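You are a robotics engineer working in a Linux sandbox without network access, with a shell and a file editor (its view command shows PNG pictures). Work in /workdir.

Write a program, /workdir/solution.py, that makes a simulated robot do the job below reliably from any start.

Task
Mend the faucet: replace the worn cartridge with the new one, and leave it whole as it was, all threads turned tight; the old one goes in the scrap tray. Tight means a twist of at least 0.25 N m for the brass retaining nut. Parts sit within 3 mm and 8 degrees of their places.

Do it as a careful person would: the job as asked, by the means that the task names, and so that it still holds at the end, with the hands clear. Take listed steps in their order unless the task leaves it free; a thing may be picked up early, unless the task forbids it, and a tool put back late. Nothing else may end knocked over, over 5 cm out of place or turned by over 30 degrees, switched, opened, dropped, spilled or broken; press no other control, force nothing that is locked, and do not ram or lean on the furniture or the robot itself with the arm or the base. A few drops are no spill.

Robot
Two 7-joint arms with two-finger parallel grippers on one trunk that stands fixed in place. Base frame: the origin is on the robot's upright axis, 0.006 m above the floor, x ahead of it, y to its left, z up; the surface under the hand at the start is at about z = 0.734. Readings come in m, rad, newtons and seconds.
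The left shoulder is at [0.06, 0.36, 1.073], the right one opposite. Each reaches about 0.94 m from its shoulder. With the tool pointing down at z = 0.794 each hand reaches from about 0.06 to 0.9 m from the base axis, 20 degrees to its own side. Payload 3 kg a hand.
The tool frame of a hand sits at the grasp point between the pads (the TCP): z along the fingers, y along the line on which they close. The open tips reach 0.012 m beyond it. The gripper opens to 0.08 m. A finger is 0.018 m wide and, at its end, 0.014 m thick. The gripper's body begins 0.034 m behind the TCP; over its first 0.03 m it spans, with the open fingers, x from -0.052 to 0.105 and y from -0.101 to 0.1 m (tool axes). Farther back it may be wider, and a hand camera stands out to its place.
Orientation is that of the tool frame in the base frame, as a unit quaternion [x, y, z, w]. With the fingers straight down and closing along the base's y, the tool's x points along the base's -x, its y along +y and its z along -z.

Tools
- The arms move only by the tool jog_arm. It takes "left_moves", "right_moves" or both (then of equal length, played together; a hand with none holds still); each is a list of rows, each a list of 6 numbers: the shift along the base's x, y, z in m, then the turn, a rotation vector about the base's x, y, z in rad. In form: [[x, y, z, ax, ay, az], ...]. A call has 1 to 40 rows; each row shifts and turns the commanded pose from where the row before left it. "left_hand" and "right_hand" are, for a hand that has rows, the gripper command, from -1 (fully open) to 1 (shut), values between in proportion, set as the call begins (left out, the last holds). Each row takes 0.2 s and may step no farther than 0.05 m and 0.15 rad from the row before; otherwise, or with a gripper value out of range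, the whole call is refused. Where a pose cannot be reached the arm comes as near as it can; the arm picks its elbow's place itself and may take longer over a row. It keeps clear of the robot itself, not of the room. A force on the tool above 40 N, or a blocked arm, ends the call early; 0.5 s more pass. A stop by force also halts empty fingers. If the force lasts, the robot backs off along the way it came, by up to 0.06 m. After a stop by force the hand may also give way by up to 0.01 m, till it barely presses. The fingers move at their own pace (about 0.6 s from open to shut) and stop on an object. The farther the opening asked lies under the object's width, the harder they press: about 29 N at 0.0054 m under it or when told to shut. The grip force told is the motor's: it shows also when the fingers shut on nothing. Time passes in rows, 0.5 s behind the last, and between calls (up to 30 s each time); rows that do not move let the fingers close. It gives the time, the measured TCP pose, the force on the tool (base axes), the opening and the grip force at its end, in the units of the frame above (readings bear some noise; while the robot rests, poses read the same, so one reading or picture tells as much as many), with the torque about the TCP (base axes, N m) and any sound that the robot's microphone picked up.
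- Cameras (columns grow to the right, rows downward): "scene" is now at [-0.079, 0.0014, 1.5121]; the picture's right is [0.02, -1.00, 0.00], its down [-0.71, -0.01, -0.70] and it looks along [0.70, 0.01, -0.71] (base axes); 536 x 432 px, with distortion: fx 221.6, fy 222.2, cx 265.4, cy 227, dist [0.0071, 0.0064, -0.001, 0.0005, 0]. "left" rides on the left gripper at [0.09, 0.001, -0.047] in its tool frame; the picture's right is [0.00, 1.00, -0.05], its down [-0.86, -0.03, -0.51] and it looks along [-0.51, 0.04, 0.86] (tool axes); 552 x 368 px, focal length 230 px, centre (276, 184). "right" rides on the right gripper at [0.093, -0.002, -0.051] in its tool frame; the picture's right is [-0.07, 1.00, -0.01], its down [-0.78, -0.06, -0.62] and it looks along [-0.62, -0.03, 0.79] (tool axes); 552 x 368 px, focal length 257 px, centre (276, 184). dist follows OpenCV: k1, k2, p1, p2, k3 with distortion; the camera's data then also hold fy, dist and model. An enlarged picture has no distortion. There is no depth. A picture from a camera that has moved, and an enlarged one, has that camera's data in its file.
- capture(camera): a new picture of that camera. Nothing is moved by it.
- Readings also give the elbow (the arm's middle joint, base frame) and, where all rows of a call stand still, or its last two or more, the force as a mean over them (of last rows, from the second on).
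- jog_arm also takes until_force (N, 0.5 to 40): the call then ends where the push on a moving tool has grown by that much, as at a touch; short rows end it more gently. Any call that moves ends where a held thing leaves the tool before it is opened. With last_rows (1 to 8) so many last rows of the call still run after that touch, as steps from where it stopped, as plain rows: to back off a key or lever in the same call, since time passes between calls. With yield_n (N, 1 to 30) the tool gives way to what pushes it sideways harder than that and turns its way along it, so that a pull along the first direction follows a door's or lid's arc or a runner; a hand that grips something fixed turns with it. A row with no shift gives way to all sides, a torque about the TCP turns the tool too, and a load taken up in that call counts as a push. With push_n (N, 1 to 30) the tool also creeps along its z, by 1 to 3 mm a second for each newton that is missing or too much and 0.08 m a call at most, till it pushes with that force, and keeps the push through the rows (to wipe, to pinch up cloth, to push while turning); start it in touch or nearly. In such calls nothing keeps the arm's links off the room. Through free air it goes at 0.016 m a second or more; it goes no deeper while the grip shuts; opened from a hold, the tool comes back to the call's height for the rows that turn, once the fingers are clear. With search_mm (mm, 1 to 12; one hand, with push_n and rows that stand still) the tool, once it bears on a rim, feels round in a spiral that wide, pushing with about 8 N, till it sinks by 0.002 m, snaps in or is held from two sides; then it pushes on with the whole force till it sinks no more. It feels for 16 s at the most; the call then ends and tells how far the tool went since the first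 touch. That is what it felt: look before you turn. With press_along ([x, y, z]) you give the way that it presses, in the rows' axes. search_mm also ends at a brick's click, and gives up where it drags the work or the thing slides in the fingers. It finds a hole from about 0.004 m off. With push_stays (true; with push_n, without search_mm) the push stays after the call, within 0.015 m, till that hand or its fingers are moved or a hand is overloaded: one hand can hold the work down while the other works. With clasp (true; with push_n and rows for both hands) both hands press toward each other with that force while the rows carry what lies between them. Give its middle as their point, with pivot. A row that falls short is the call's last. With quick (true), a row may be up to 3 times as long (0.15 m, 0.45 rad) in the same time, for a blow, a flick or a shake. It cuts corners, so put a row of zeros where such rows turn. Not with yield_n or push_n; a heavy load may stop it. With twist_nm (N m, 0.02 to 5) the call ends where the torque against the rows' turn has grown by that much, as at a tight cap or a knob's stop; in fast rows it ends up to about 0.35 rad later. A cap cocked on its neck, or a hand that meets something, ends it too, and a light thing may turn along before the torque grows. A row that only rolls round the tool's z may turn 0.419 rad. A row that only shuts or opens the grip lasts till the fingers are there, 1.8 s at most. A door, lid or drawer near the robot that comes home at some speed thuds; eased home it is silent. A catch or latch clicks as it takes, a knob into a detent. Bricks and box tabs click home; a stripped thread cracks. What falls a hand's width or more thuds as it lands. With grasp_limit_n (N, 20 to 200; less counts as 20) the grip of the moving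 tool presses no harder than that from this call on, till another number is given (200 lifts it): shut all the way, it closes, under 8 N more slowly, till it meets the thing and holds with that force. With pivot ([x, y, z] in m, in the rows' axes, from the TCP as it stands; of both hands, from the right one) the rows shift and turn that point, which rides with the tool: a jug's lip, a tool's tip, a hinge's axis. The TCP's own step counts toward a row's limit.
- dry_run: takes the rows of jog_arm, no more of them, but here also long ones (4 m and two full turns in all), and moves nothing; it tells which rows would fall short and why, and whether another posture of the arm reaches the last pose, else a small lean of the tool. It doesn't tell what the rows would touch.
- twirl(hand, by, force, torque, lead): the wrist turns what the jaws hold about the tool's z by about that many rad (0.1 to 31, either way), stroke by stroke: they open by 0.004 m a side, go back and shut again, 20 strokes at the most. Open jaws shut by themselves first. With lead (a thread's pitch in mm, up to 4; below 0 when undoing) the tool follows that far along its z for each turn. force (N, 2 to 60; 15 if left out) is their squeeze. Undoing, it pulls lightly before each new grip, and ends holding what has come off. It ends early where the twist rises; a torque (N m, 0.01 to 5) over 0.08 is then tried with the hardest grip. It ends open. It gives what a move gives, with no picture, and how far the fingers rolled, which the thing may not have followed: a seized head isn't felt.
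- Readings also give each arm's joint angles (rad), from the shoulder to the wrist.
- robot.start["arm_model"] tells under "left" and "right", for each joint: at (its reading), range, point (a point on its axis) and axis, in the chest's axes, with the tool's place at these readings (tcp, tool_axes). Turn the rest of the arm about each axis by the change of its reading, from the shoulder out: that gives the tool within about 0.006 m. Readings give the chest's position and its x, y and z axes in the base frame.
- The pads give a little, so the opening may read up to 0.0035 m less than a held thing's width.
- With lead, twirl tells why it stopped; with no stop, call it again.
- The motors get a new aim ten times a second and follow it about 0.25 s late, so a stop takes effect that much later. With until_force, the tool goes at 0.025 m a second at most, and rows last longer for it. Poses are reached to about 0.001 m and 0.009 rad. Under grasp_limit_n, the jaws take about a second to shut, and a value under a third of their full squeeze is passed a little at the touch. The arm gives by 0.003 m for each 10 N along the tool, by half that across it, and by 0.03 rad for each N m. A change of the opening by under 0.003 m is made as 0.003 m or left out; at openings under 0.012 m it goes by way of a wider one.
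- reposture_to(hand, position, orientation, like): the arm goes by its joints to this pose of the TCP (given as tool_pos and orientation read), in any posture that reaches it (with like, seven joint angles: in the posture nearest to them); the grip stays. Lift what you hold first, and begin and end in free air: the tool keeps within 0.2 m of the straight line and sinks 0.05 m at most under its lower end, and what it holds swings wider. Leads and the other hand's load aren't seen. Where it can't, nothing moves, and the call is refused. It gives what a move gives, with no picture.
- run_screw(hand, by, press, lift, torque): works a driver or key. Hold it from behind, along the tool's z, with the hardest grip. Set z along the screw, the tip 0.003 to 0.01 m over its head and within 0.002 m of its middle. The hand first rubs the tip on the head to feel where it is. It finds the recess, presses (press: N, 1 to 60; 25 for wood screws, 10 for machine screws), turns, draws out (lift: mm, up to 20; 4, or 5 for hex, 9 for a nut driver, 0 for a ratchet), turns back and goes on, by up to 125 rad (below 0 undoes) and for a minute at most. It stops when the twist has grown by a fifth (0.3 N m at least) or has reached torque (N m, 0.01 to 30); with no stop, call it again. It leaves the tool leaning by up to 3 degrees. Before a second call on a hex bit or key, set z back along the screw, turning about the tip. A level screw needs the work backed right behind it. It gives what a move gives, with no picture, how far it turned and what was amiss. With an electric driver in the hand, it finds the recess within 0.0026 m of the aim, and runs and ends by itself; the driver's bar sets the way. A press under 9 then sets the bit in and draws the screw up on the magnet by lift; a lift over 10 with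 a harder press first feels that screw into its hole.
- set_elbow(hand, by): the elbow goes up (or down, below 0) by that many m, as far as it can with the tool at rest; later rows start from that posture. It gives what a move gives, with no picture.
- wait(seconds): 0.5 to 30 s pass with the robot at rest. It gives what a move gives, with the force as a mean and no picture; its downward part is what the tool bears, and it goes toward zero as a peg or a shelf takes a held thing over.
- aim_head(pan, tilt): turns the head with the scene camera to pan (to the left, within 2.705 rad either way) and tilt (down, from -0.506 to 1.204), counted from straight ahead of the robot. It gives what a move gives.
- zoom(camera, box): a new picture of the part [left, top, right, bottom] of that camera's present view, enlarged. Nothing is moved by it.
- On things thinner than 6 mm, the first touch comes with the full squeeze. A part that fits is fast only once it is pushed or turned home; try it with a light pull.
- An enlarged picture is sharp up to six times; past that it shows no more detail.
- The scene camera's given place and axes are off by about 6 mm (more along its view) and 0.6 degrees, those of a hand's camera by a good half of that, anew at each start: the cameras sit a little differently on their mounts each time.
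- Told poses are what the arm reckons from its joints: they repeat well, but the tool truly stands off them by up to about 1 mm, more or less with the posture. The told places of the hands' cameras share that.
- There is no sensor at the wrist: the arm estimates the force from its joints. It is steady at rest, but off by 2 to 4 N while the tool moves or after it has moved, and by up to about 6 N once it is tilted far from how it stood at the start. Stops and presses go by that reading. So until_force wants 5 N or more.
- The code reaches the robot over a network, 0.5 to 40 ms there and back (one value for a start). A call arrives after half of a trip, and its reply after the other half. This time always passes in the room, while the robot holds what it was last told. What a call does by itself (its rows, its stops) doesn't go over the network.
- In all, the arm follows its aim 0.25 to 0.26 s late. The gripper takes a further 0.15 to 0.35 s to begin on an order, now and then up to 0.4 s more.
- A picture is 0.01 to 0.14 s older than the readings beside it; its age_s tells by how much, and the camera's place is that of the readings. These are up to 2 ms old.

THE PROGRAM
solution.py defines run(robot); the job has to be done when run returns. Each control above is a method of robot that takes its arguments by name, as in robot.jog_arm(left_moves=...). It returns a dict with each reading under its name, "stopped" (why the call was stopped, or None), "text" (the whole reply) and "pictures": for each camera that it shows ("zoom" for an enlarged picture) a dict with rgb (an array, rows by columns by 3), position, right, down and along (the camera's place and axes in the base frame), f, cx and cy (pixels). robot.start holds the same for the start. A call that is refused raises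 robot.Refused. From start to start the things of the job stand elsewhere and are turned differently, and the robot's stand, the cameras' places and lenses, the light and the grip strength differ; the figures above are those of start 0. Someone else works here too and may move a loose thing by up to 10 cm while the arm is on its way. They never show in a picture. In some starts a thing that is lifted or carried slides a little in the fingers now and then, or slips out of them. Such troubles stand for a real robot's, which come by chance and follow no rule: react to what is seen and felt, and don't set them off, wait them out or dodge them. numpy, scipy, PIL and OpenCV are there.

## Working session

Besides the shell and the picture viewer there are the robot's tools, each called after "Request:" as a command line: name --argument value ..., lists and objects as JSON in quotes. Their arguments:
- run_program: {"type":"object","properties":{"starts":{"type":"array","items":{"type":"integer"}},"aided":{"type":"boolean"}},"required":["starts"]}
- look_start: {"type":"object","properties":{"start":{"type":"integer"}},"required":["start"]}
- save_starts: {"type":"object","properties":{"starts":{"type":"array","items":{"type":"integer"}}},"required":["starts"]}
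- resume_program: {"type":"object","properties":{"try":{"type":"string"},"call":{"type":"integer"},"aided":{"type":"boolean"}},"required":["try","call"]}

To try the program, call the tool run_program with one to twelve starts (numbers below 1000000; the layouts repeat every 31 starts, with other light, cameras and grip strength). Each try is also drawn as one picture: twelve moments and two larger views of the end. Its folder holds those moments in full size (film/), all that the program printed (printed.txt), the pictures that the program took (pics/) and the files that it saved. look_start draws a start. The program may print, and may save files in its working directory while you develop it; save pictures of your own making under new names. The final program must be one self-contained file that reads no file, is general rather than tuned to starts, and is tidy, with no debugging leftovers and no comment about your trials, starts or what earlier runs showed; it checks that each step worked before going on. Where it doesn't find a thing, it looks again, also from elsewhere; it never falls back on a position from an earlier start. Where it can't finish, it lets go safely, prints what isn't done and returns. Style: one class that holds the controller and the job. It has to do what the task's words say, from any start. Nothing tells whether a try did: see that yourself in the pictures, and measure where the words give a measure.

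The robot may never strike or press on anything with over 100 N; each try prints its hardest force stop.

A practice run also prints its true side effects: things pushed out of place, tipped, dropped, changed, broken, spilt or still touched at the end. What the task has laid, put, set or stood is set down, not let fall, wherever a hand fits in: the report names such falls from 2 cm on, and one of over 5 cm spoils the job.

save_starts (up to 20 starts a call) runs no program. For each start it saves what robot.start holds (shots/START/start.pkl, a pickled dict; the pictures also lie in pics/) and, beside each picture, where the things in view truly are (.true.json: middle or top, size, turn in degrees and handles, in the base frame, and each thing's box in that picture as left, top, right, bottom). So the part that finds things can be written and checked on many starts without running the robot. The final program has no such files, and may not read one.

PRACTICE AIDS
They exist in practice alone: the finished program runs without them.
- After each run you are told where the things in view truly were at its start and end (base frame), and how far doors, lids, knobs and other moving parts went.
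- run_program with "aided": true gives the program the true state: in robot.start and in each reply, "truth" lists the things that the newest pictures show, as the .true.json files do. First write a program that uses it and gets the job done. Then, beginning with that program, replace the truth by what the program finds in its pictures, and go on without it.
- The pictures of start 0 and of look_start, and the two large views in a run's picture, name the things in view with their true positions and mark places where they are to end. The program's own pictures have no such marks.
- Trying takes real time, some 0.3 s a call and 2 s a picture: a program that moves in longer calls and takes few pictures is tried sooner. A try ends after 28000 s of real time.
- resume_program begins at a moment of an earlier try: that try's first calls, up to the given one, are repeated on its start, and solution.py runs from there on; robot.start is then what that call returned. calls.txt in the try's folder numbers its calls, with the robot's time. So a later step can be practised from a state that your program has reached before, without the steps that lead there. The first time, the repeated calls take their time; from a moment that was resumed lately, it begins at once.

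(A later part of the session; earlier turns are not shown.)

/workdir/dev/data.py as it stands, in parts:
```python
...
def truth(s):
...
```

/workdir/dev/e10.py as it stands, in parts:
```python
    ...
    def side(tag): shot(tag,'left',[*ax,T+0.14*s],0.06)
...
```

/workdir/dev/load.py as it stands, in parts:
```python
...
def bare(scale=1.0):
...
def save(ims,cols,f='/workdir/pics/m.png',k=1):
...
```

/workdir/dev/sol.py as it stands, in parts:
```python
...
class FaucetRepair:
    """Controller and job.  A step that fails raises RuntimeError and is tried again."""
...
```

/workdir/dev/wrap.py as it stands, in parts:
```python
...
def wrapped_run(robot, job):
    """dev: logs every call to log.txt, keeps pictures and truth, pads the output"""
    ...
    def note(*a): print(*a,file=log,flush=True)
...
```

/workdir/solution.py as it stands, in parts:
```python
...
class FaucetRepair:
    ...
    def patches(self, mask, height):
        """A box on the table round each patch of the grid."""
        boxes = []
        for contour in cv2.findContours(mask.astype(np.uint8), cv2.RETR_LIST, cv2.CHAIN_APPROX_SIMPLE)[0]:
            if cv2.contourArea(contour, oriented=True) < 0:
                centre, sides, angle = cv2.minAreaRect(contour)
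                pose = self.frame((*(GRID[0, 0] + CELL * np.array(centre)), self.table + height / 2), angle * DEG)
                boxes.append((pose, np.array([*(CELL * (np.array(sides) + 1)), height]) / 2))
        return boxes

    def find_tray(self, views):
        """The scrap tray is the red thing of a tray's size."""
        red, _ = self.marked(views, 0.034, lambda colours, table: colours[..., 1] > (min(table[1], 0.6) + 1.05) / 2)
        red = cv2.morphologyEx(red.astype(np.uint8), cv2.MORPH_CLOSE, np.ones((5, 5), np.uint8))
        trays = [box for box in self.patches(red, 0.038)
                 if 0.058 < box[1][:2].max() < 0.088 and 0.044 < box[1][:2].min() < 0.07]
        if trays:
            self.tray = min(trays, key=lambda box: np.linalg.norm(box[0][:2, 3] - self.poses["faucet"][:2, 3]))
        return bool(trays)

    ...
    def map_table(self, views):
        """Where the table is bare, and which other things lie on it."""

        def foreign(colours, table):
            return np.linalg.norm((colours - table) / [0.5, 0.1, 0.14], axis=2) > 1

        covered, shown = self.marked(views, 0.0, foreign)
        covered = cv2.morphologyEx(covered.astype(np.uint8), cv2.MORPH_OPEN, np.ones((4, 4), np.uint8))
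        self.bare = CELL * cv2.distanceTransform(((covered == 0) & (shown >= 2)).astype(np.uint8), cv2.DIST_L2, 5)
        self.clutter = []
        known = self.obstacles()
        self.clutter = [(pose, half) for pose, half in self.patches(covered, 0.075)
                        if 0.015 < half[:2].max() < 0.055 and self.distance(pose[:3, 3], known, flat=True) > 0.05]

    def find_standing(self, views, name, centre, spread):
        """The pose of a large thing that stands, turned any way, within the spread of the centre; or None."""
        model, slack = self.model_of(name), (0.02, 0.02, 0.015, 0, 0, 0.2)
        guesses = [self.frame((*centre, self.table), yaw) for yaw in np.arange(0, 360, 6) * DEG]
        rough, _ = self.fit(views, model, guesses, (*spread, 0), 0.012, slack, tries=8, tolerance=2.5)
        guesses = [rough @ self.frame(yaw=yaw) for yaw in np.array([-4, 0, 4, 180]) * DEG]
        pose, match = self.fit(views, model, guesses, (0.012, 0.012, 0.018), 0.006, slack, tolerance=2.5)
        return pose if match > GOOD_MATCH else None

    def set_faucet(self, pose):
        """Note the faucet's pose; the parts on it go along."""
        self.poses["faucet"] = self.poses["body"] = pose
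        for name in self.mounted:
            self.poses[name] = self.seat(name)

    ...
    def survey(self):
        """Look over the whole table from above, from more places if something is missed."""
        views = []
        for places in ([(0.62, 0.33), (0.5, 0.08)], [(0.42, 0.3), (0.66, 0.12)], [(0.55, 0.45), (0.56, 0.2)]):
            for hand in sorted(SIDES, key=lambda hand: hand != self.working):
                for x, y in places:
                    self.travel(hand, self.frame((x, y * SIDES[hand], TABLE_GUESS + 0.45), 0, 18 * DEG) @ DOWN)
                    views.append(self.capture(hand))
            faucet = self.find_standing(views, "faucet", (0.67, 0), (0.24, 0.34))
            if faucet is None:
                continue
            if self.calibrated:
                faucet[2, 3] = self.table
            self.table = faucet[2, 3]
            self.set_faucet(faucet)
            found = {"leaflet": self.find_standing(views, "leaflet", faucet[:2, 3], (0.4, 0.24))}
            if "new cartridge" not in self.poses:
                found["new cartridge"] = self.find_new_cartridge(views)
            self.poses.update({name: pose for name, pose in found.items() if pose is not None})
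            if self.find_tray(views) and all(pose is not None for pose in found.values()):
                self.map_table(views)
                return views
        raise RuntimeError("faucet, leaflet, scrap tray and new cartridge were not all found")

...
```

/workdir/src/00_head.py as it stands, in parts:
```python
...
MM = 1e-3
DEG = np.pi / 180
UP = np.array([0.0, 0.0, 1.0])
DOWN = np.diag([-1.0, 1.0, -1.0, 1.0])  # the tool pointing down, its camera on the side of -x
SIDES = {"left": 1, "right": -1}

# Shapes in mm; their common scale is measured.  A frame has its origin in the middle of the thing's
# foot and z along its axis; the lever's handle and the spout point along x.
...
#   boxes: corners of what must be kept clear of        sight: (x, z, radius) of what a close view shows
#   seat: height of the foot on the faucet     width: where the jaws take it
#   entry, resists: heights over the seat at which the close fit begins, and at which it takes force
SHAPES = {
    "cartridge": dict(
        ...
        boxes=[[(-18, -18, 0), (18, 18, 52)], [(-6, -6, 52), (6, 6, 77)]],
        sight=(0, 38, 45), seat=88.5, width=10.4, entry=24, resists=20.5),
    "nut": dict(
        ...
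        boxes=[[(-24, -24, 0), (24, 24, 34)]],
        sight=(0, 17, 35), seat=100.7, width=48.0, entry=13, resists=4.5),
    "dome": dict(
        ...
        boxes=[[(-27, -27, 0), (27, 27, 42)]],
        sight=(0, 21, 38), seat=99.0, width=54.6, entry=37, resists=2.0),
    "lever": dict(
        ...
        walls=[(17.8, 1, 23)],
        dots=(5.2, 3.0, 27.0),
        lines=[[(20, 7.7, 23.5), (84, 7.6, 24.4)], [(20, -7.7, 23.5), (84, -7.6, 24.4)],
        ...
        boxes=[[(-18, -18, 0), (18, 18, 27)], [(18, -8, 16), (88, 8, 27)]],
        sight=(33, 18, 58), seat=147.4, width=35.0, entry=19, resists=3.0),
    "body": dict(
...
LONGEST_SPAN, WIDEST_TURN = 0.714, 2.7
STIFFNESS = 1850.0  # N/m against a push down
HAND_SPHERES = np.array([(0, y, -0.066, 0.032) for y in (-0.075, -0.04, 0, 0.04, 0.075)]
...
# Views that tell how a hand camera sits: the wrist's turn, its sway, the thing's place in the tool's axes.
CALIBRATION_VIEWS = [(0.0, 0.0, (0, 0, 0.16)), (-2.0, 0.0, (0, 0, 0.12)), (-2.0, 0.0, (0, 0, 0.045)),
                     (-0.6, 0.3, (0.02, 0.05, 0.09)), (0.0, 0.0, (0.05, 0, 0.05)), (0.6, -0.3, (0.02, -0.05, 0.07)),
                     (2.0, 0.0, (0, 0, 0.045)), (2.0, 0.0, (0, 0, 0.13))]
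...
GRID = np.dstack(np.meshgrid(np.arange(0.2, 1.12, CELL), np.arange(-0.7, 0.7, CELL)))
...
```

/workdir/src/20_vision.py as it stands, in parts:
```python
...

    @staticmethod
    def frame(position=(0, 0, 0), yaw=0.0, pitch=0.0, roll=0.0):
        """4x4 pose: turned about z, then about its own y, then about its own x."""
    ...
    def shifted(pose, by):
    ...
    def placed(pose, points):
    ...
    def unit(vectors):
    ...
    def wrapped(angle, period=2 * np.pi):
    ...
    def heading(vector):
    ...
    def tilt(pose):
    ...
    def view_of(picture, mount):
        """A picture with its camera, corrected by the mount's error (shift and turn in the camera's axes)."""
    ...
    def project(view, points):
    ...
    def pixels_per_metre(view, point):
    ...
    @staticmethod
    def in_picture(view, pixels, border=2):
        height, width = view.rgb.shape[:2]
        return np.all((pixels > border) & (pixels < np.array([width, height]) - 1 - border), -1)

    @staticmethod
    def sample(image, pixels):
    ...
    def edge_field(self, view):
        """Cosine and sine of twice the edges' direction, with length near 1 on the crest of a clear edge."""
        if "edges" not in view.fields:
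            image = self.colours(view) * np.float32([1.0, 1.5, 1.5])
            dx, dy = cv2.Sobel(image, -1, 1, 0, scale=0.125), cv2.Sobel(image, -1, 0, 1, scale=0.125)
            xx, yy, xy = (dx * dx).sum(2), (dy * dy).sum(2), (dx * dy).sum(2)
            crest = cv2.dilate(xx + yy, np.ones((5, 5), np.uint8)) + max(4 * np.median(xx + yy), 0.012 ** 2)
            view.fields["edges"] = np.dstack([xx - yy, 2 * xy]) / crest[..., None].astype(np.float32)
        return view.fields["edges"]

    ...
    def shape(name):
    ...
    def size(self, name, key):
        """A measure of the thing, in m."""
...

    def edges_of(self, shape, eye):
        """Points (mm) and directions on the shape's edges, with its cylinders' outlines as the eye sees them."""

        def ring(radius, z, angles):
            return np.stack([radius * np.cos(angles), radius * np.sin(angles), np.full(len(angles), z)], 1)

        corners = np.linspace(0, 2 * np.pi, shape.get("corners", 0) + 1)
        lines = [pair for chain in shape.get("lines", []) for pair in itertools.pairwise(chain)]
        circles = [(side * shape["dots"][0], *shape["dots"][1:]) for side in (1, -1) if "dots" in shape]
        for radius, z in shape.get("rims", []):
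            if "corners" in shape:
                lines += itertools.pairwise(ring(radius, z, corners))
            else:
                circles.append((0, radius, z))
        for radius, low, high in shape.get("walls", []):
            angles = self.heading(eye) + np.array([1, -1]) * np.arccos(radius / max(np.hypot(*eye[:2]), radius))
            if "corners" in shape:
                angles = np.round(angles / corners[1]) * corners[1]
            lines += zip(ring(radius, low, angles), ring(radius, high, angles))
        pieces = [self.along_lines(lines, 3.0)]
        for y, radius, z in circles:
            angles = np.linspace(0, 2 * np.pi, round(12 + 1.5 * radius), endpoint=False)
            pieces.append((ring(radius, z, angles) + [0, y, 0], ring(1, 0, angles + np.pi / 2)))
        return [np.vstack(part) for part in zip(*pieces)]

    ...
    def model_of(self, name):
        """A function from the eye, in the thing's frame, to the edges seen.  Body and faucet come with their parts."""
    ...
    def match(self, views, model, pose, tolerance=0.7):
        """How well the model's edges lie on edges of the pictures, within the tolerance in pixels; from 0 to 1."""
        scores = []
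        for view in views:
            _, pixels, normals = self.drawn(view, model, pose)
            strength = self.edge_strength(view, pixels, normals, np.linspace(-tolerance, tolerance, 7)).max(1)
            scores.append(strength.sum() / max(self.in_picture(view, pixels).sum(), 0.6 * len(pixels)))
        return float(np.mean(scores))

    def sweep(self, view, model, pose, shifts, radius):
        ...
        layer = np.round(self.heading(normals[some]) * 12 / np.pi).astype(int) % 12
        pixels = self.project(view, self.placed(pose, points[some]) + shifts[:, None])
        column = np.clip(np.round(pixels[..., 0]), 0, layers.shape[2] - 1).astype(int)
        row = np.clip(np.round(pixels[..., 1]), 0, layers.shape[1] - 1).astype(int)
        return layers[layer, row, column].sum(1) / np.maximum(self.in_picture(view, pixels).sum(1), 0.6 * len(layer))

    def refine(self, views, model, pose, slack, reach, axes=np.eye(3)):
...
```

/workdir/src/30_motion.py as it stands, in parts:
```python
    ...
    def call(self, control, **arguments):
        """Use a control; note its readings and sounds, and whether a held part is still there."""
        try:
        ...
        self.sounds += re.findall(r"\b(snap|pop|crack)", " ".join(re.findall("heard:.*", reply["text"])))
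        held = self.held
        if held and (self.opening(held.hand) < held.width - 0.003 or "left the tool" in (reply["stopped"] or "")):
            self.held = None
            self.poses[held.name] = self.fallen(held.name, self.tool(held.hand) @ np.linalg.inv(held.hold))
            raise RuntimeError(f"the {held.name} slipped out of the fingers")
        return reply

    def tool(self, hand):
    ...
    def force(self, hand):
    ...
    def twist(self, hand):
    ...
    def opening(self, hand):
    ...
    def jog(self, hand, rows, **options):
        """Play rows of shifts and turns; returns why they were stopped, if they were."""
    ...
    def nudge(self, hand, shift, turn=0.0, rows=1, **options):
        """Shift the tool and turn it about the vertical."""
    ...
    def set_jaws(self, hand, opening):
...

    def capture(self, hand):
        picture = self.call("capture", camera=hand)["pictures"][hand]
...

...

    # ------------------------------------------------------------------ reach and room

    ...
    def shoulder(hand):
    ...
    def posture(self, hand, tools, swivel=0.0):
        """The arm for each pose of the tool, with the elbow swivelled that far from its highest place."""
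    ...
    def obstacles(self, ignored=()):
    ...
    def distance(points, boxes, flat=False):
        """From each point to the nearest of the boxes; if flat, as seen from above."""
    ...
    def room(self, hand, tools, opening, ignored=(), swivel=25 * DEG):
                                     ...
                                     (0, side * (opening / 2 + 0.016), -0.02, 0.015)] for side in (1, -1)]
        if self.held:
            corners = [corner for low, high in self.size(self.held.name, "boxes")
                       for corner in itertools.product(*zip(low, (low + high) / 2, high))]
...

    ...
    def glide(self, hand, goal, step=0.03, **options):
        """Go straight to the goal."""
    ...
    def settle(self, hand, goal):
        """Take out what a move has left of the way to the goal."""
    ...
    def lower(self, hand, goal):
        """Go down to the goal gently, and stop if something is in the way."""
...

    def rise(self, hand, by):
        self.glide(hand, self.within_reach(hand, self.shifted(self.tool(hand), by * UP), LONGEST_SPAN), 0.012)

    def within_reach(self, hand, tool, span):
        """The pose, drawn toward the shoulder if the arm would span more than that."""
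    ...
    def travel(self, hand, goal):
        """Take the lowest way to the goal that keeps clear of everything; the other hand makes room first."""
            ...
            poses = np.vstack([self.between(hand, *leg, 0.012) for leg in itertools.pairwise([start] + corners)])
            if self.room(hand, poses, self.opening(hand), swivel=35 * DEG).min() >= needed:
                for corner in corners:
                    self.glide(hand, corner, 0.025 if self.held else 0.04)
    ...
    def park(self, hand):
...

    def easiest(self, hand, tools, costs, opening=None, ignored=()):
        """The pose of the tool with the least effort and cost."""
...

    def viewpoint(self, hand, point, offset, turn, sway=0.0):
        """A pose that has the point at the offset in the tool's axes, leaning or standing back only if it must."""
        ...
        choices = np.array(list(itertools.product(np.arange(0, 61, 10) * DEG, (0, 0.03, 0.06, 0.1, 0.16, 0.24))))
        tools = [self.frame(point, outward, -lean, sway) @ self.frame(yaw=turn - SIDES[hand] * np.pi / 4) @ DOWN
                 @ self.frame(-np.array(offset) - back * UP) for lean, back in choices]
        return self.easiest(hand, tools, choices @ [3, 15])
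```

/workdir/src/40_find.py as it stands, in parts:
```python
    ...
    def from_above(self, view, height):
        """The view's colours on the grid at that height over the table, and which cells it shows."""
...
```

```bash
cd /workdir && python - <<'EOF'
import re
def sub(f,a,b):
    s=open(f).read(); assert s.count(a)==1,(f,a,s.count(a)); open(f,'w').write(s.replace(a,b))
f='src/20_vision.py'
s=open(f).read()
a=s.index('    @staticmethod\n    def view_of'); b=s.index('    @staticmethod\n    def project')
s=s[:a]+'''    def view_of(self, hand, picture, blinds=()):
        """A hand camera's picture; blinds are the corners of solids that are in the way."""
        rgb = np.asarray(picture["rgb"])
        view = SimpleNamespace(hand=hand, picture=picture, rgb=rgb, f=picture["f"], fields={},
                               centre=np.array([picture["cx"], picture["cy"]]) - 0.5,
                               clear=np.pad(np.ones(np.array(rgb.shape[:2]) - 6, np.uint8), 3))
        self.correct(view, self.mounts[hand])
        for corners in blinds:
            pixels = np.clip(self.project(view, corners), -5000, 5000).round().astype(np.int32)
            cv2.fillConvexPoly(view.clear, cv2.convexHull(pixels), 0)
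        return view

    @staticmethod
    def correct(view, mount):
        """Set the view's camera: as told, but for the mount's error (a shift and a turn in the camera's axes)."""
        axes = np.array([view.picture[key] for key in ("right", "down", "along")], float)
        view.eye = np.array(view.picture["position"]) + mount[:3] @ axes
        view.axes = Rotation.from_rotvec(mount[3:]).as_matrix() @ axes

'''+s[b:]
open(f,'w').write(s)
sub(f,'''    def in_picture(view, pixels, border=2):
        height, width = view.rgb.shape[:2]
        return np.all((pixels > border) & (pixels < np.array([width, height]) - 1 - border), -1)
''','''    def cells(view, pixels):
        """Rows and columns of the pixels; those outside the picture fall on its border."""
        pixels = np.clip(pixels + 0.5, 0, np.array(view.clear.shape[::-1]) - 1).astype(int)
        return pixels[..., 1], pixels[..., 0]
''')
sub(f,'''np.dstack([xx - yy, 2 * xy]) / crest[..., None].astype(np.float32)''','''np.dstack([xx - yy, 2 * xy]) * np.float32(view.clear / crest)[..., None]''')
sub(f,'''max(self.in_picture(view, pixels).sum(), 0.6 * len(pixels))''','''max(view.clear[self.cells(view, pixels)].sum(), 0.6 * len(pixels))''')
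sub(f,'''        pixels = self.project(view, self.placed(pose, points[some]) + shifts[:, None])
        column = np.clip(np.round(pixels[..., 0]), 0, layers.shape[2] - 1).astype(int)
        row = np.clip(np.round(pixels[..., 1]), 0, layers.shape[1] - 1).astype(int)
        return layers[layer, row, column].sum(1) / np.maximum(self.in_picture(view, pixels).sum(1), 0.6 * len(layer))
''','''        row, column = self.cells(view, self.project(view, self.placed(pose, points[some]) + shifts[:, None]))
        return layers[layer, row, column].sum(1) / np.maximum(view.clear[row, column].sum(1), 0.6 * len(layer))
''')
f='src/30_motion.py'
s=open(f).read()
a=s.index('    def capture(self'); b=s.index('    # ------------------------------------------------------------------ reach')
s=s[:a]+'''    def fingers(self, hand):
        """The corners of each finger, with a margin."""
        corners = np.array([(x, self.opening(hand) / 2 + y, z) for x in (-0.012, 0.013)
                            for y, z in ((-0.003, 0.015), (0.018, 0.015), (-0.003, -0.036), (0.036, -0.036))])
        return [self.placed(self.tool(hand), corners * [1, side, 1]) for side in (1, -1)]

    def corners_of(self, name):
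        return [self.placed(self.poses[name], list(itertools.product(*zip(low - 2 * MM, high + 2 * MM))))
                for low, high in self.size(name, "boxes")]

    def blinds(self, hand, wanted):
        """The fingers, and the loose parts but for the wanted one."""
        loose = [name for name in PARTS if name in self.poses and name not in self.mounted and name != wanted]
        return self.fingers(hand) + [corners for name in loose for corners in self.corners_of(name)]

    def capture(self, hand, wanted=None):
        picture = self.call("capture", camera=hand)["pictures"][hand]
        self.cameras[hand] = (picture, self.tool(hand))
        return self.view_of(hand, picture, self.blinds(hand, wanted))

    def zoom(self, hand, name, margin=0.008):
        """An enlarged view of the thing."""
        picture, tool_then = self.cameras[hand]
        view = self.view_of(hand, picture)
        point = self.placed(tool_then @ np.linalg.inv(self.tool(hand)), self.middle(name))
        radius = (self.size(name, "sight")[2] + margin) * self.pixels_per_metre(view, point)
        whole = np.array(view.clear.shape[::-1])
        half = whole * np.clip(radius / whole[1], 1 / 12, 1 / 2)
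        centre = np.clip(self.project(view, point), half, whole - half)
        box = [round(edge) for edge in (*(centre - half), *(centre + half))]
        return self.view_of(hand, self.call("zoom", camera=hand, box=box)["pictures"]["zoom"], self.blinds(hand, name))

'''+s[b:]
open(f,'w').write(s)
sub('src/20_vision.py','''    def edges_of(self''','''    def middle(self, name, pose=None):
        x, z, _ = self.size(name, "sight")
        return self.placed(self.poses[name] if pose is None else pose, (x, 0, z))

    def edges_of(self''')
sub('src/00_head.py','''SIDES = {"left": 1, "right": -1}
''','''SIDES = {"left": 1, "right": -1}
PARTS = ("lever", "dome", "nut", "worn cartridge", "new cartridge")
''')
f='src/40_find.py'
sub(f,'''self.in_picture(view, pixels)''','''view.clear[self.cells(view, pixels)] > 0''')
EOF
cat > dev/t5.py <<'EOF'
import sys,pickle,glob,time; sys.path.insert(0,'/workdir/dev')
from load import *
import data
class Rb: start={}
def load(s,n=4):
    tr,pics=pickle.load(open(glob.glob(f'/workdir/runs/02[123]_start{s}')[0]+'/kept.pkl','rb'))
    for k,v in data.truth(s).items(): tr.setdefault(k,v)
    c=FaucetRepair(Rb); views=[]
    for p,(h,x,y) in zip(pics[:n],[('left',.62,.33),('left',.5,.08),('right',.62,-.33),('right',.5,-.08),('right',.42,-.3),('right',.66,-.12),('left',.42,.3),('left',.66,.12)]):
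        t=c.frame((x,y,1.19),0,18*DEG)@DOWN
        c.readings.update({h+'_tool_pos':t[:3,3],h+'_orientation':Rotation.from_matrix(t[:3,:3]).as_quat(),h+'_grip_width':0.08})
        views.append(c.view_of(h,p,c.fingers(h)))
    return c,tr,views
if __name__=='__main__':
    ims=[];M=[]
    for s in range(16):
        c,tr,views=load(s); c.table=tr['kitchen faucet']['foot_top_z'][0]
        if s<6: M+=[(v.rgb*(0.6+0.4*v.clear[...,None])).astype(np.uint8)[200:] for v in views[1::2]]
        out=[]
        for ch,hh,name in ((2,0.025,'new cartridge'),(1,0.034,'scrap tray')):
            L=[]
            for v in views:
                col,seen=c.from_above(v,hh); mid=(np.abs(GRID-[0.64,0])<[0.28,0.5]).all(2); t=np.median(col[seen&mid],0)
                near=np.linalg.norm(GRID-tr[name]['centre'][:2],axis=2)<(0.03 if ch==2 else 0.045)
                x=col[...,ch][near&seen]
                L.append((round(float(t[ch]),2),round(float(np.percentile(x,93 if ch==2 else 25)),2) if len(x)>20 else None))
            out.append(L)
        print(s,*out)
    save(M,2)
EOF
python dev/t5.py
```

```text
0 [(-0.33, 0.4), (-0.32, 0.39), (-0.44, 0.2), (-0.44, 0.32)] [(0.12, 0.63), (0.12, 0.62), (0.15, None), (0.15, 0.7)]
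1 [(-0.29, 0.41), (-0.29, 0.31), (-0.29, 0.36), (-0.29, 0.31)] [(0.23, None), (0.23, 0.74), (0.18, 0.67), (0.18, 0.66)]
2 [(-0.44, None), (-0.43, 0.5), (-0.41, 0.15), (-0.41, 0.36)] [(0.28, 0.78), (0.28, 0.78), (0.22, 0.69), (0.22, 0.65)]
3 [(-0.53, 0.36), (-0.52, 0.33), (-0.44, 0.13), (-0.44, 0.25)] [(0.13, 0.7), (0.12, 0.69), (0.11, 0.67), (0.12, 0.66)]
4 [(-0.38, None), (-0.38, 0.5), (-0.36, 0.2), (-0.37, 0.3)] [(0.11, 0.73), (0.11, 0.75), (0.13, None), (0.13, 0.72)]Traceback (most recent call last):
  File "/workdir/dev/t5.py", line 24, in <module>
    near=np.linalg.norm(GRID-tr[name]['centre'][:2],axis=2)<(0.03 if ch==2 else 0.045)
                             ~~^^^^^^
KeyError: 'scrap tray'
```

View /workdir/pics/m.png

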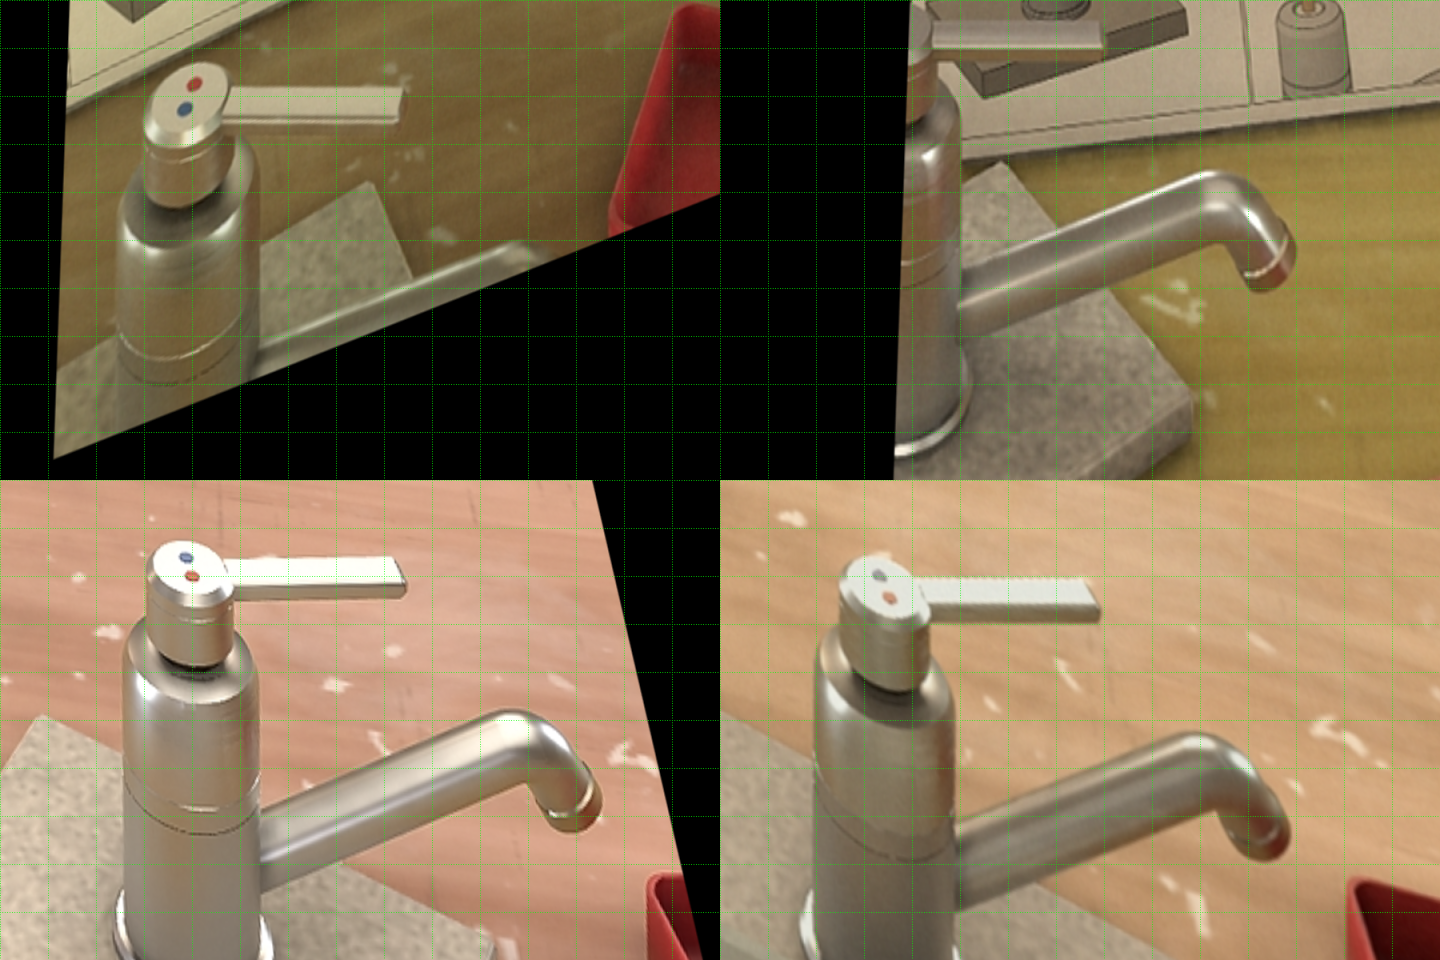

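```bash
cd /workdir && python - <<'EOF'
s=open('dev/t5.py').read()
s=s.replace("    c=FaucetRepair(Rb); views=[]","    tr['scrap tray']=dict(tr.get('scrap tray',{}),centre=[*TR[s],0])\n    c=FaucetRepair(Rb); views=[]")
s=s.replace("class Rb","TR=[(.623,.239),(.683,-.355),(.749,.193),(.615,.222),(.602,.269),(.804,-.113),(.642,.288),(.842,-.259),(.592,.22),(.709,.233),(.894,-.242),(.847,-.089),(.697,-.406),(.792,-.213),(.622,.245),(.882,-.109)]\nclass Rb")
open('dev/t5.py','w').write(s)
EOF
python dev/t5.py | tail -11
```

```text
5 [(-0.3, 0.21), (-0.31, 0.34), (-0.33, None), (-0.33, 0.31)] [(0.25, 0.75), (0.25, 0.73), (0.21, 0.57), (0.21, 0.58)]
6 [(-0.43, 0.51), (-0.42, 0.48), (-0.43, 0.23), (-0.44, 0.32)] [(0.09, 0.73), (0.08, 0.73), (0.13, None), (0.13, 0.71)]
7 [(-0.4, 0.32), (-0.39, 0.34), (-0.4, 0.45), (-0.4, None)] [(0.29, 0.76), (0.29, None), (0.22, 0.59), (0.22, 0.62)]
8 [(-0.39, 0.34), (-0.39, 0.3), (-0.27, 0.12), (-0.28, 0.29)] [(0.22, 0.66), (0.22, 0.64), (0.22, None), (0.22, 0.68)]
9 [(-0.54, 0.27), (-0.54, 0.23), (-0.56, 0.03), (-0.58, 0.18)] [(0.23, 0.63), (0.23, 0.6), (0.34, None), (0.35, 0.76)]
10 [(-0.47, 0.34), (-0.48, None), (-0.38, None), (-0.37, None)] [(0.1, 0.69), (0.1, None), (0.15, 0.66), (0.15, 0.67)]
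11 [(-0.35, 0.34), (-0.37, 0.48), (-0.37, None), (-0.37, 0.43)] [(0.13, 0.68), (0.14, 0.63), (0.19, 0.6), (0.19, 0.62)]
12 [(-0.27, 0.52), (-0.28, 0.46), (-0.19, 0.56), (-0.19, 0.5)] [(0.25, None), (0.25, 0.74), (0.2, 0.66), (0.2, 0.66)]
13 [(-0.35, 0.21), (-0.35, 0.39), (-0.33, 0.5), (-0.32, 0.46)] [(0.2, 0.69), (0.2, None), (0.2, 0.7), (0.2, 0.74)]
14 [(-0.45, 0.43), (-0.46, 0.44), (-0.43, 0.33), (-0.43, 0.32)] [(0.27, 0.75), (0.28, 0.74), (0.26, 0.73), (0.26, 0.75)]
15 [(-0.34, 0.26), (-0.34, 0.23), (-0.38, None), (-0.38, 0.37)] [(0.14, 0.64), (0.15, 0.63), (0.22, 0.7), (0.22, 0.71)]
```

View /workdir/pics/m.png

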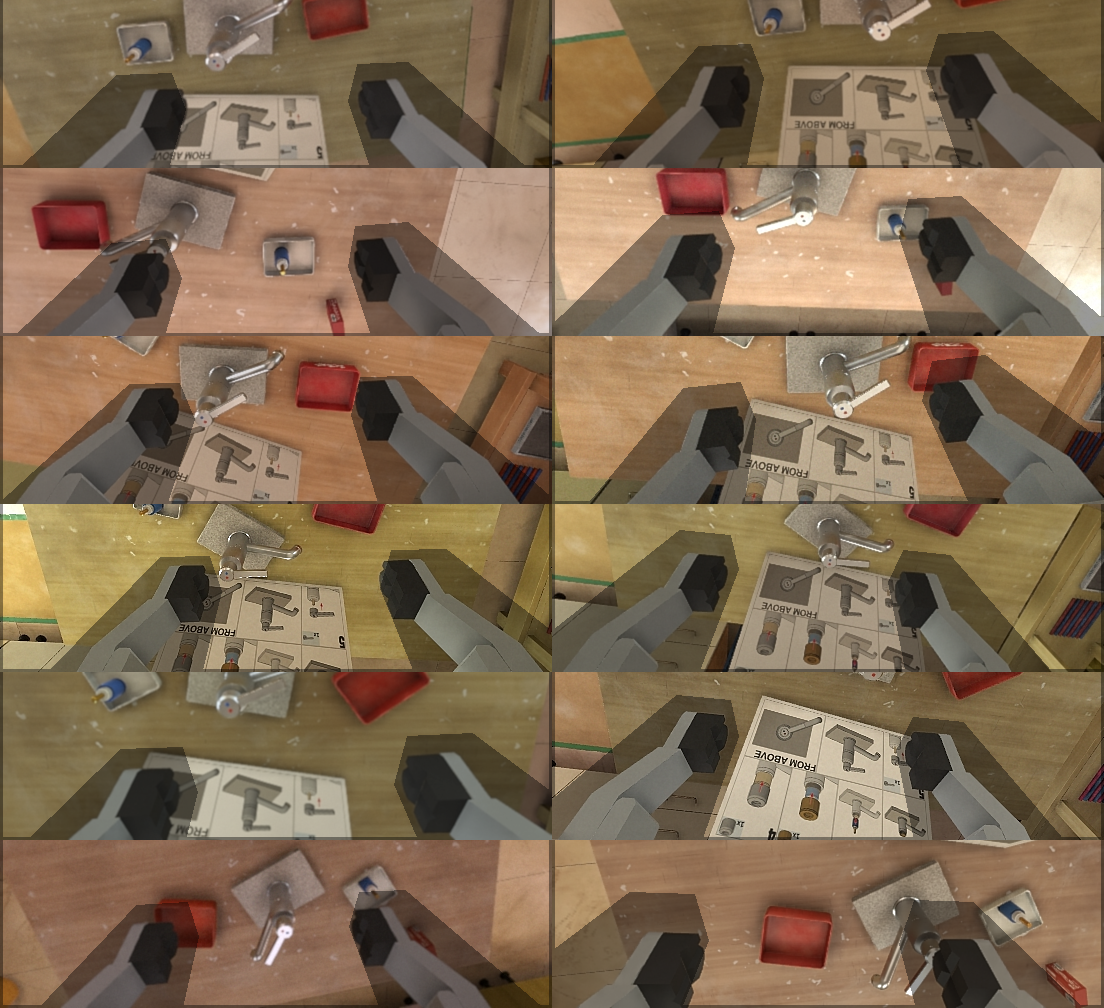

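```bash
cd /workdir && python - <<'EOF'
def sub(f,a,b):
    s=open(f).read(); assert s.count(a)==1,(f,a,s.count(a)); open(f,'w').write(s.replace(a,b))
f='src/00_head.py'
sub(f,"import re\n","import re\nfrom functools import partial\n")
sub(f,'''#   seat: height of the foot on the faucet     width: where the jaws take it
''','''#   grip, width: height (a scaled and a fixed share) at which the jaws take it, and its width there
#   pitches: degrees at which it can rest      seat: height of the foot on the faucet
''')
sub(f,"sight=(0, 38, 45), seat=88.5, width=10.4,","sight=(0, 38, 45), grip=(52.2, 15.5), width=10.4, pitches=(0, 90), seat=88.5,")
sub(f,"sight=(0, 17, 35), seat=100.7, width=48.0,","sight=(0, 17, 35), grip=(64.9, -31), width=48.0, pitches=(0, 90, 180), seat=100.7,")
sub(f,"sight=(0, 21, 38), seat=99.0, width=54.6,","sight=(0, 21, 38), grip=(66.6, -31), width=54.6, pitches=(0, 90, 180), seat=99.0,")
sub(f,"sight=(33, 18, 58), seat=147.4, width=35.0,","sight=(33, 18, 58), grip=(0, 16.5), width=35.0, pitches=(0, 13, 180), seat=147.4,")
sub(f,'''STIFFNESS = 1850.0''','''TURNS, LEANS = np.arange(0, 360, 30) * DEG, np.arange(-50, 51, 10) * DEG
STIFFNESS = 1850.0''')
s=open(f).read()
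a=s.index('CALIBRATION_VIEWS = ')
s=s[:a]+'''CALIBRATION_VIEWS = [(0.0, 0.0, (0, 0, 0.2)), (-2.0, 0.0, (0, 0, 0.16)), (-2.0, 0.0, (0, 0, 0.09)),
                     (-0.6, 0.3, (0.02, 0.05, 0.13)), (0.0, 0.0, (0.04, 0, 0.095)), (0.6, -0.3, (0.02, -0.05, 0.11)),
                     (2.0, 0.0, (0, 0, 0.09)), (2.0, 0.0, (0, 0, 0.17))]

TABLE_GUESS = 0.74
TRAY_FLOOR = 0.004
CELL = 0.004
GRID = np.dstack(np.meshgrid(np.arange(0.2, 1.12, CELL), np.arange(-0.7, 0.7, CELL)))
GOOD_MATCH = 0.34
HOVER = 0.065
PITCH = 1.5 * MM
TIGHT = 0.5  # N m
LIGHT, FIRM = 4.0, 31.0  # N
ATTEMPTS = 8
'''
open(f,'w').write(s)
f='src/20_vision.py'
sub(f,'''        corners = np.linspace(0, 2 * np.pi, shape.get("corners", 0) + 1)
''','''        side = 2 * np.pi / shape.get("corners", 1)
''')
sub(f,'''        circles = [(side * shape["dots"][0], *shape["dots"][1:]) for side in (1, -1) if "dots" in shape]''','''        circles = list(shape.get("dots", []))''')
sub('src/00_head.py','dots=(5.2, 3.0, 27.0),','dots=[(5.2, 3.0, 27.0), (-5.2, 3.0, 27.0)],')
sub(f,"ring(radius, z, corners))","ring(radius, z, side * (np.arange(shape[\"corners\"] + 1) + 0.5)))")
sub(f,"np.round(angles / corners[1]) * corners[1]","side * (angles // side + 0.5)")
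f='src/30_motion.py'
sub(f,'''        if held and (self.opening(held.hand) < held.width - 0.003 or "left the tool" in (reply["stopped"] or "")):
            self.held = None
            self.poses[held.name] = self.fallen(held.name, self.tool(held.hand) @ np.linalg.inv(held.hold))
            raise RuntimeError(f"the {held.name} slipped out of the fingers")
''','''        if held:
            self.poses[held.name] = self.tool(held.hand) @ np.linalg.inv(held.hold)
            if self.opening(held.hand) < held.width - 0.003 or "left the tool" in (reply["stopped"] or ""):
                self.lose(held.name)
                raise RuntimeError(f"the {held.name} slipped out of the fingers")
''')
sub(f,'''        held = self.held
''','''        if reply["stopped"]:
            self.strain = np.zeros(3)
        held = self.held
''')
sub(f,"for x in (-0.012, 0.013)","for x in (-0.011, 0.011)")
sub(f,"((-0.003, 0.015), (0.018, 0.015), (-0.003, -0.036), (0.036, -0.036))","((-0.001, 0.013), (0.015, 0.013), (-0.001, -0.036), (0.033, -0.036))")
sub(f,'''        if self.held:
            corners''','''        if self.held and self.held.name not in ignored:
            corners''')
sub(f,'''    def rise(self, hand, by):
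        self.glide(hand, self.within_reach(hand, self.shifted(self.tool(hand), by * UP), LONGEST_SPAN), 0.012)
''','''    def push(self, hand, force, depth):
        """Creep straight down until the tool bears with the force or a part snaps; False if not within the depth."""
        start = self.tool(hand)[:3, 3]
        self.sounds = []
        for _ in range(70):
            here, felt = self.tool(hand)[:3, 3], self.force(hand)
            bears = felt[2] > force + (-2 if -self.strain[2] * STIFFNESS > force else 4)
            if bears or "snap" in self.sounds:
                return True
            if start[2] - here[2] > depth:
                break
            step = 0.6 * (start - here) + 0.1 * MM * (felt - np.clip(felt, -3.5, 3.5))
            step[2] = -(1.2 if -self.strain[2] > MM and felt[2] > force - 9 else 2.4) * MM
            if not self.nudge(hand, step):
                self.strain += here + step - self.tool(hand)[:3, 3]
        return False

    def relax(self, hand):
        """End a push."""
        strain, self.strain = self.strain, np.zeros(3)
        if np.linalg.norm(strain) > MM:
            self.nudge(hand, -0.9 * strain)

    def over(self, hand, tool, height):
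        return self.within_reach(hand, self.shifted(tool, height * UP), LONGEST_SPAN + 0.002)

    def rise(self, hand, by):
        self.glide(hand, self.over(hand, self.tool(hand), by), 0.01)
''')
sub(f,'''            if self.room(hand, poses, self.opening(hand), swivel=35 * DEG).min() >= needed:
''','''            gone = np.linalg.norm(poses[:, :3, 3] - start[:3, 3], axis=1)
            room = self.room(hand, poses, self.opening(hand), swivel=35 * DEG)
            if np.all(room >= np.maximum(needed, np.minimum(needed + 0.2 * gone, 0.004))):
''')
s=open(f).read()
s+='''
    def from_both_sides(self, hand, point, x, z, turn=0.0):
        """Stop in turn at two places that have the point at x and z of the tool's axes, once to either side."""
        for y in (0.065, -0.065):
            self.travel(hand, self.viewpoint(hand, point, (x, y, z), turn))
            yield
'''
open(f,'w').write(s)
EOF
cat > src/10_class.py <<'EOF'


class FaucetRepair:
    """Controller and job.  A step that fails raises RuntimeError and is tried again."""

    def __init__(self, robot):
        self.robot = robot
        self.readings = dict(robot.start)
        self.sounds = []
        self.strain = np.zeros(3)  # how far the commanded place is off the tool's during a push
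        self.cameras = {}  # hand -> its camera's last picture and the tool's pose then
        self.mounts = {hand: np.zeros(6) for hand in SIDES}
        self.calibrated = False
        self.working = "right"  # the hand that has to make room before the other one moves
        self.failures = 0  # of the present step
        self.scale = 0.96
        self.table = TABLE_GUESS
        self.poses = {}  # thing -> 4x4 pose
        self.lost = {}  # part -> where it last was
        self.mounted = ["worn cartridge", "nut", "dome", "lever"]
        self.held = None  # name, hand, width, and the hold: the tool's pose in the part's frame
        self.tray = None  # a box is a pose and its half sizes
        self.clutter = []
        self.bare = None  # for each cell of the grid, how far the bare table reaches round it
EOF
cat > src/40_find.py <<'EOF'

    # ------------------------------------------------------------------ the table from above

    def from_above(self, views, height):
        """For each view, its colours less the table's on the grid at that height, and which cells it shows."""
        points = np.dstack([GRID, np.full(GRID.shape[:2], self.table + height)])
        plain = (np.abs(GRID - [0.64, 0]) < [0.28, 0.5]).all(2)
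        if self.bare is not None:
            plain = (self.bare > 0.02) & (np.abs(GRID - [0.68, 0]) < [0.32, 0.55]).all(2)
        maps, shown = [], []
        for view in views:
            pixels = np.clip(self.project(view, points), -10, 5000)
            colours = cv2.medianBlur(self.sample(self.colours(view), pixels), 3)
            shown.append(view.clear[self.cells(view, pixels)] > 0)
            maps.append(colours - np.median(colours[shown[-1] & plain], 0) if (shown[-1] & plain).any() else 0 * colours)
        return np.array(maps), np.array(shown)

    @staticmethod
    def agreed(marks, shown):
        """The cells that are marked in all views that show them, of which there have to be two."""
        return ((marks | ~shown).all(0) & (shown.sum(0) >= 2)).astype(np.uint8)

    def patches(self, mask, height):
        """A box on the table round each patch of the grid."""
        boxes = []
        for contour in cv2.findContours(mask, cv2.RETR_LIST, cv2.CHAIN_APPROX_SIMPLE)[0]:
            if cv2.contourArea(contour, oriented=True) < 0:
                centre, sides, angle = cv2.minAreaRect(contour)
                pose = self.frame((*(GRID[0, 0] + CELL * np.array(centre)), self.table + height / 2), angle * DEG)
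                boxes.append((pose, np.array([*(CELL * (np.array(sides) + 1)), height]) / 2))
        return boxes

    def find_tray(self, views):
        """The scrap tray is the red thing of a tray's size."""
        colours, shown = self.from_above(views, 0.034)
        red = cv2.morphologyEx(self.agreed(colours[..., 1] > 0.2, shown), cv2.MORPH_CLOSE, np.ones((9, 9), np.uint8))
        trays = [box for box in self.patches(red, 0.038)
                 if 0.058 < box[1][:2].max() < 0.09 and 0.044 < box[1][:2].min() < 0.072]
        if trays:
            self.tray = min(trays, key=lambda box: self.off_axis(box[0]))
        return bool(trays)

    def find_new_cartridge(self, views):
        """The new cartridge is the bluest thing on the table; returns its pose or None."""
        colours, shown = self.from_above(views, 0.022)
        blue = np.array([cv2.dilate(layer, None, iterations=3) for layer in colours[..., 2] * shown])
        blue = cv2.GaussianBlur(np.where(shown, blue, 2).min(0) * (shown.sum(0) >= 2), (0, 0), 1.5)
        blue *= np.linalg.norm(GRID - self.poses["faucet"][:2, 3], axis=2) < 0.5
        if blue.max() < 0.3:
            return None
        return self.frame((*GRID.reshape(-1, 2)[blue.argmax()], self.table + TRAY_FLOOR))

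    def map_table(self, views):
        """Where the table is bare, and which other things lie on it."""
        colours, shown = self.from_above(views, 0.0)
        covered = self.agreed(np.linalg.norm(colours / [0.5, 0.1, 0.14], axis=-1) > 1, shown)
        covered = cv2.morphologyEx(covered, cv2.MORPH_OPEN, np.ones((4, 4), np.uint8))
        self.bare = CELL * cv2.distanceTransform(np.uint8((covered == 0) & (shown.sum(0) >= 2)), cv2.DIST_L2, 5)
        self.clutter = []
        known = self.obstacles()
        self.clutter = [(pose, half) for pose, half in self.patches(covered, 0.075)
                        if 0.015 < half[:2].max() < 0.055 and self.distance(pose[:3, 3], known, flat=True) > 0.05]

    def fit_standing(self, views, name, pose, yaws):
        """The pose of a large thing that stands near that pose, turned from it by about one of the yaws; or None."""
        guesses = [pose @ self.frame(yaw=yaw * DEG) for yaw in yaws]
        height = 0.018 if name == "faucet" and not self.calibrated else 0.0
        pose, match = self.fit(views, self.model_of(name), guesses, (0.012, 0.012, height), 0.006,
                               (0.02, 0.02, height, 0, 0, 0.2), tolerance=2.5)
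        return pose if match > GOOD_MATCH else None

    def find_standing(self, views, name, centre, spread):
        """The pose of a large thing that stands, turned any way, within the spread of the centre; or None."""
        guesses = [self.frame((*centre, self.table), yaw) for yaw in np.arange(0, 360, 6) * DEG]
        height = 0.015 if name == "faucet" and not self.calibrated else 0.0
        rough, _ = self.fit(views, self.model_of(name), guesses, (*spread, 0), 0.012, (0.02, 0.02, height, 0, 0, 0.2),
                            tries=8, tolerance=2.5)
        return self.fit_standing(views, name, rough, (-4, 0, 4, 180))

    def set_faucet(self, pose):
        """Note the faucet's pose; the parts on it go along."""
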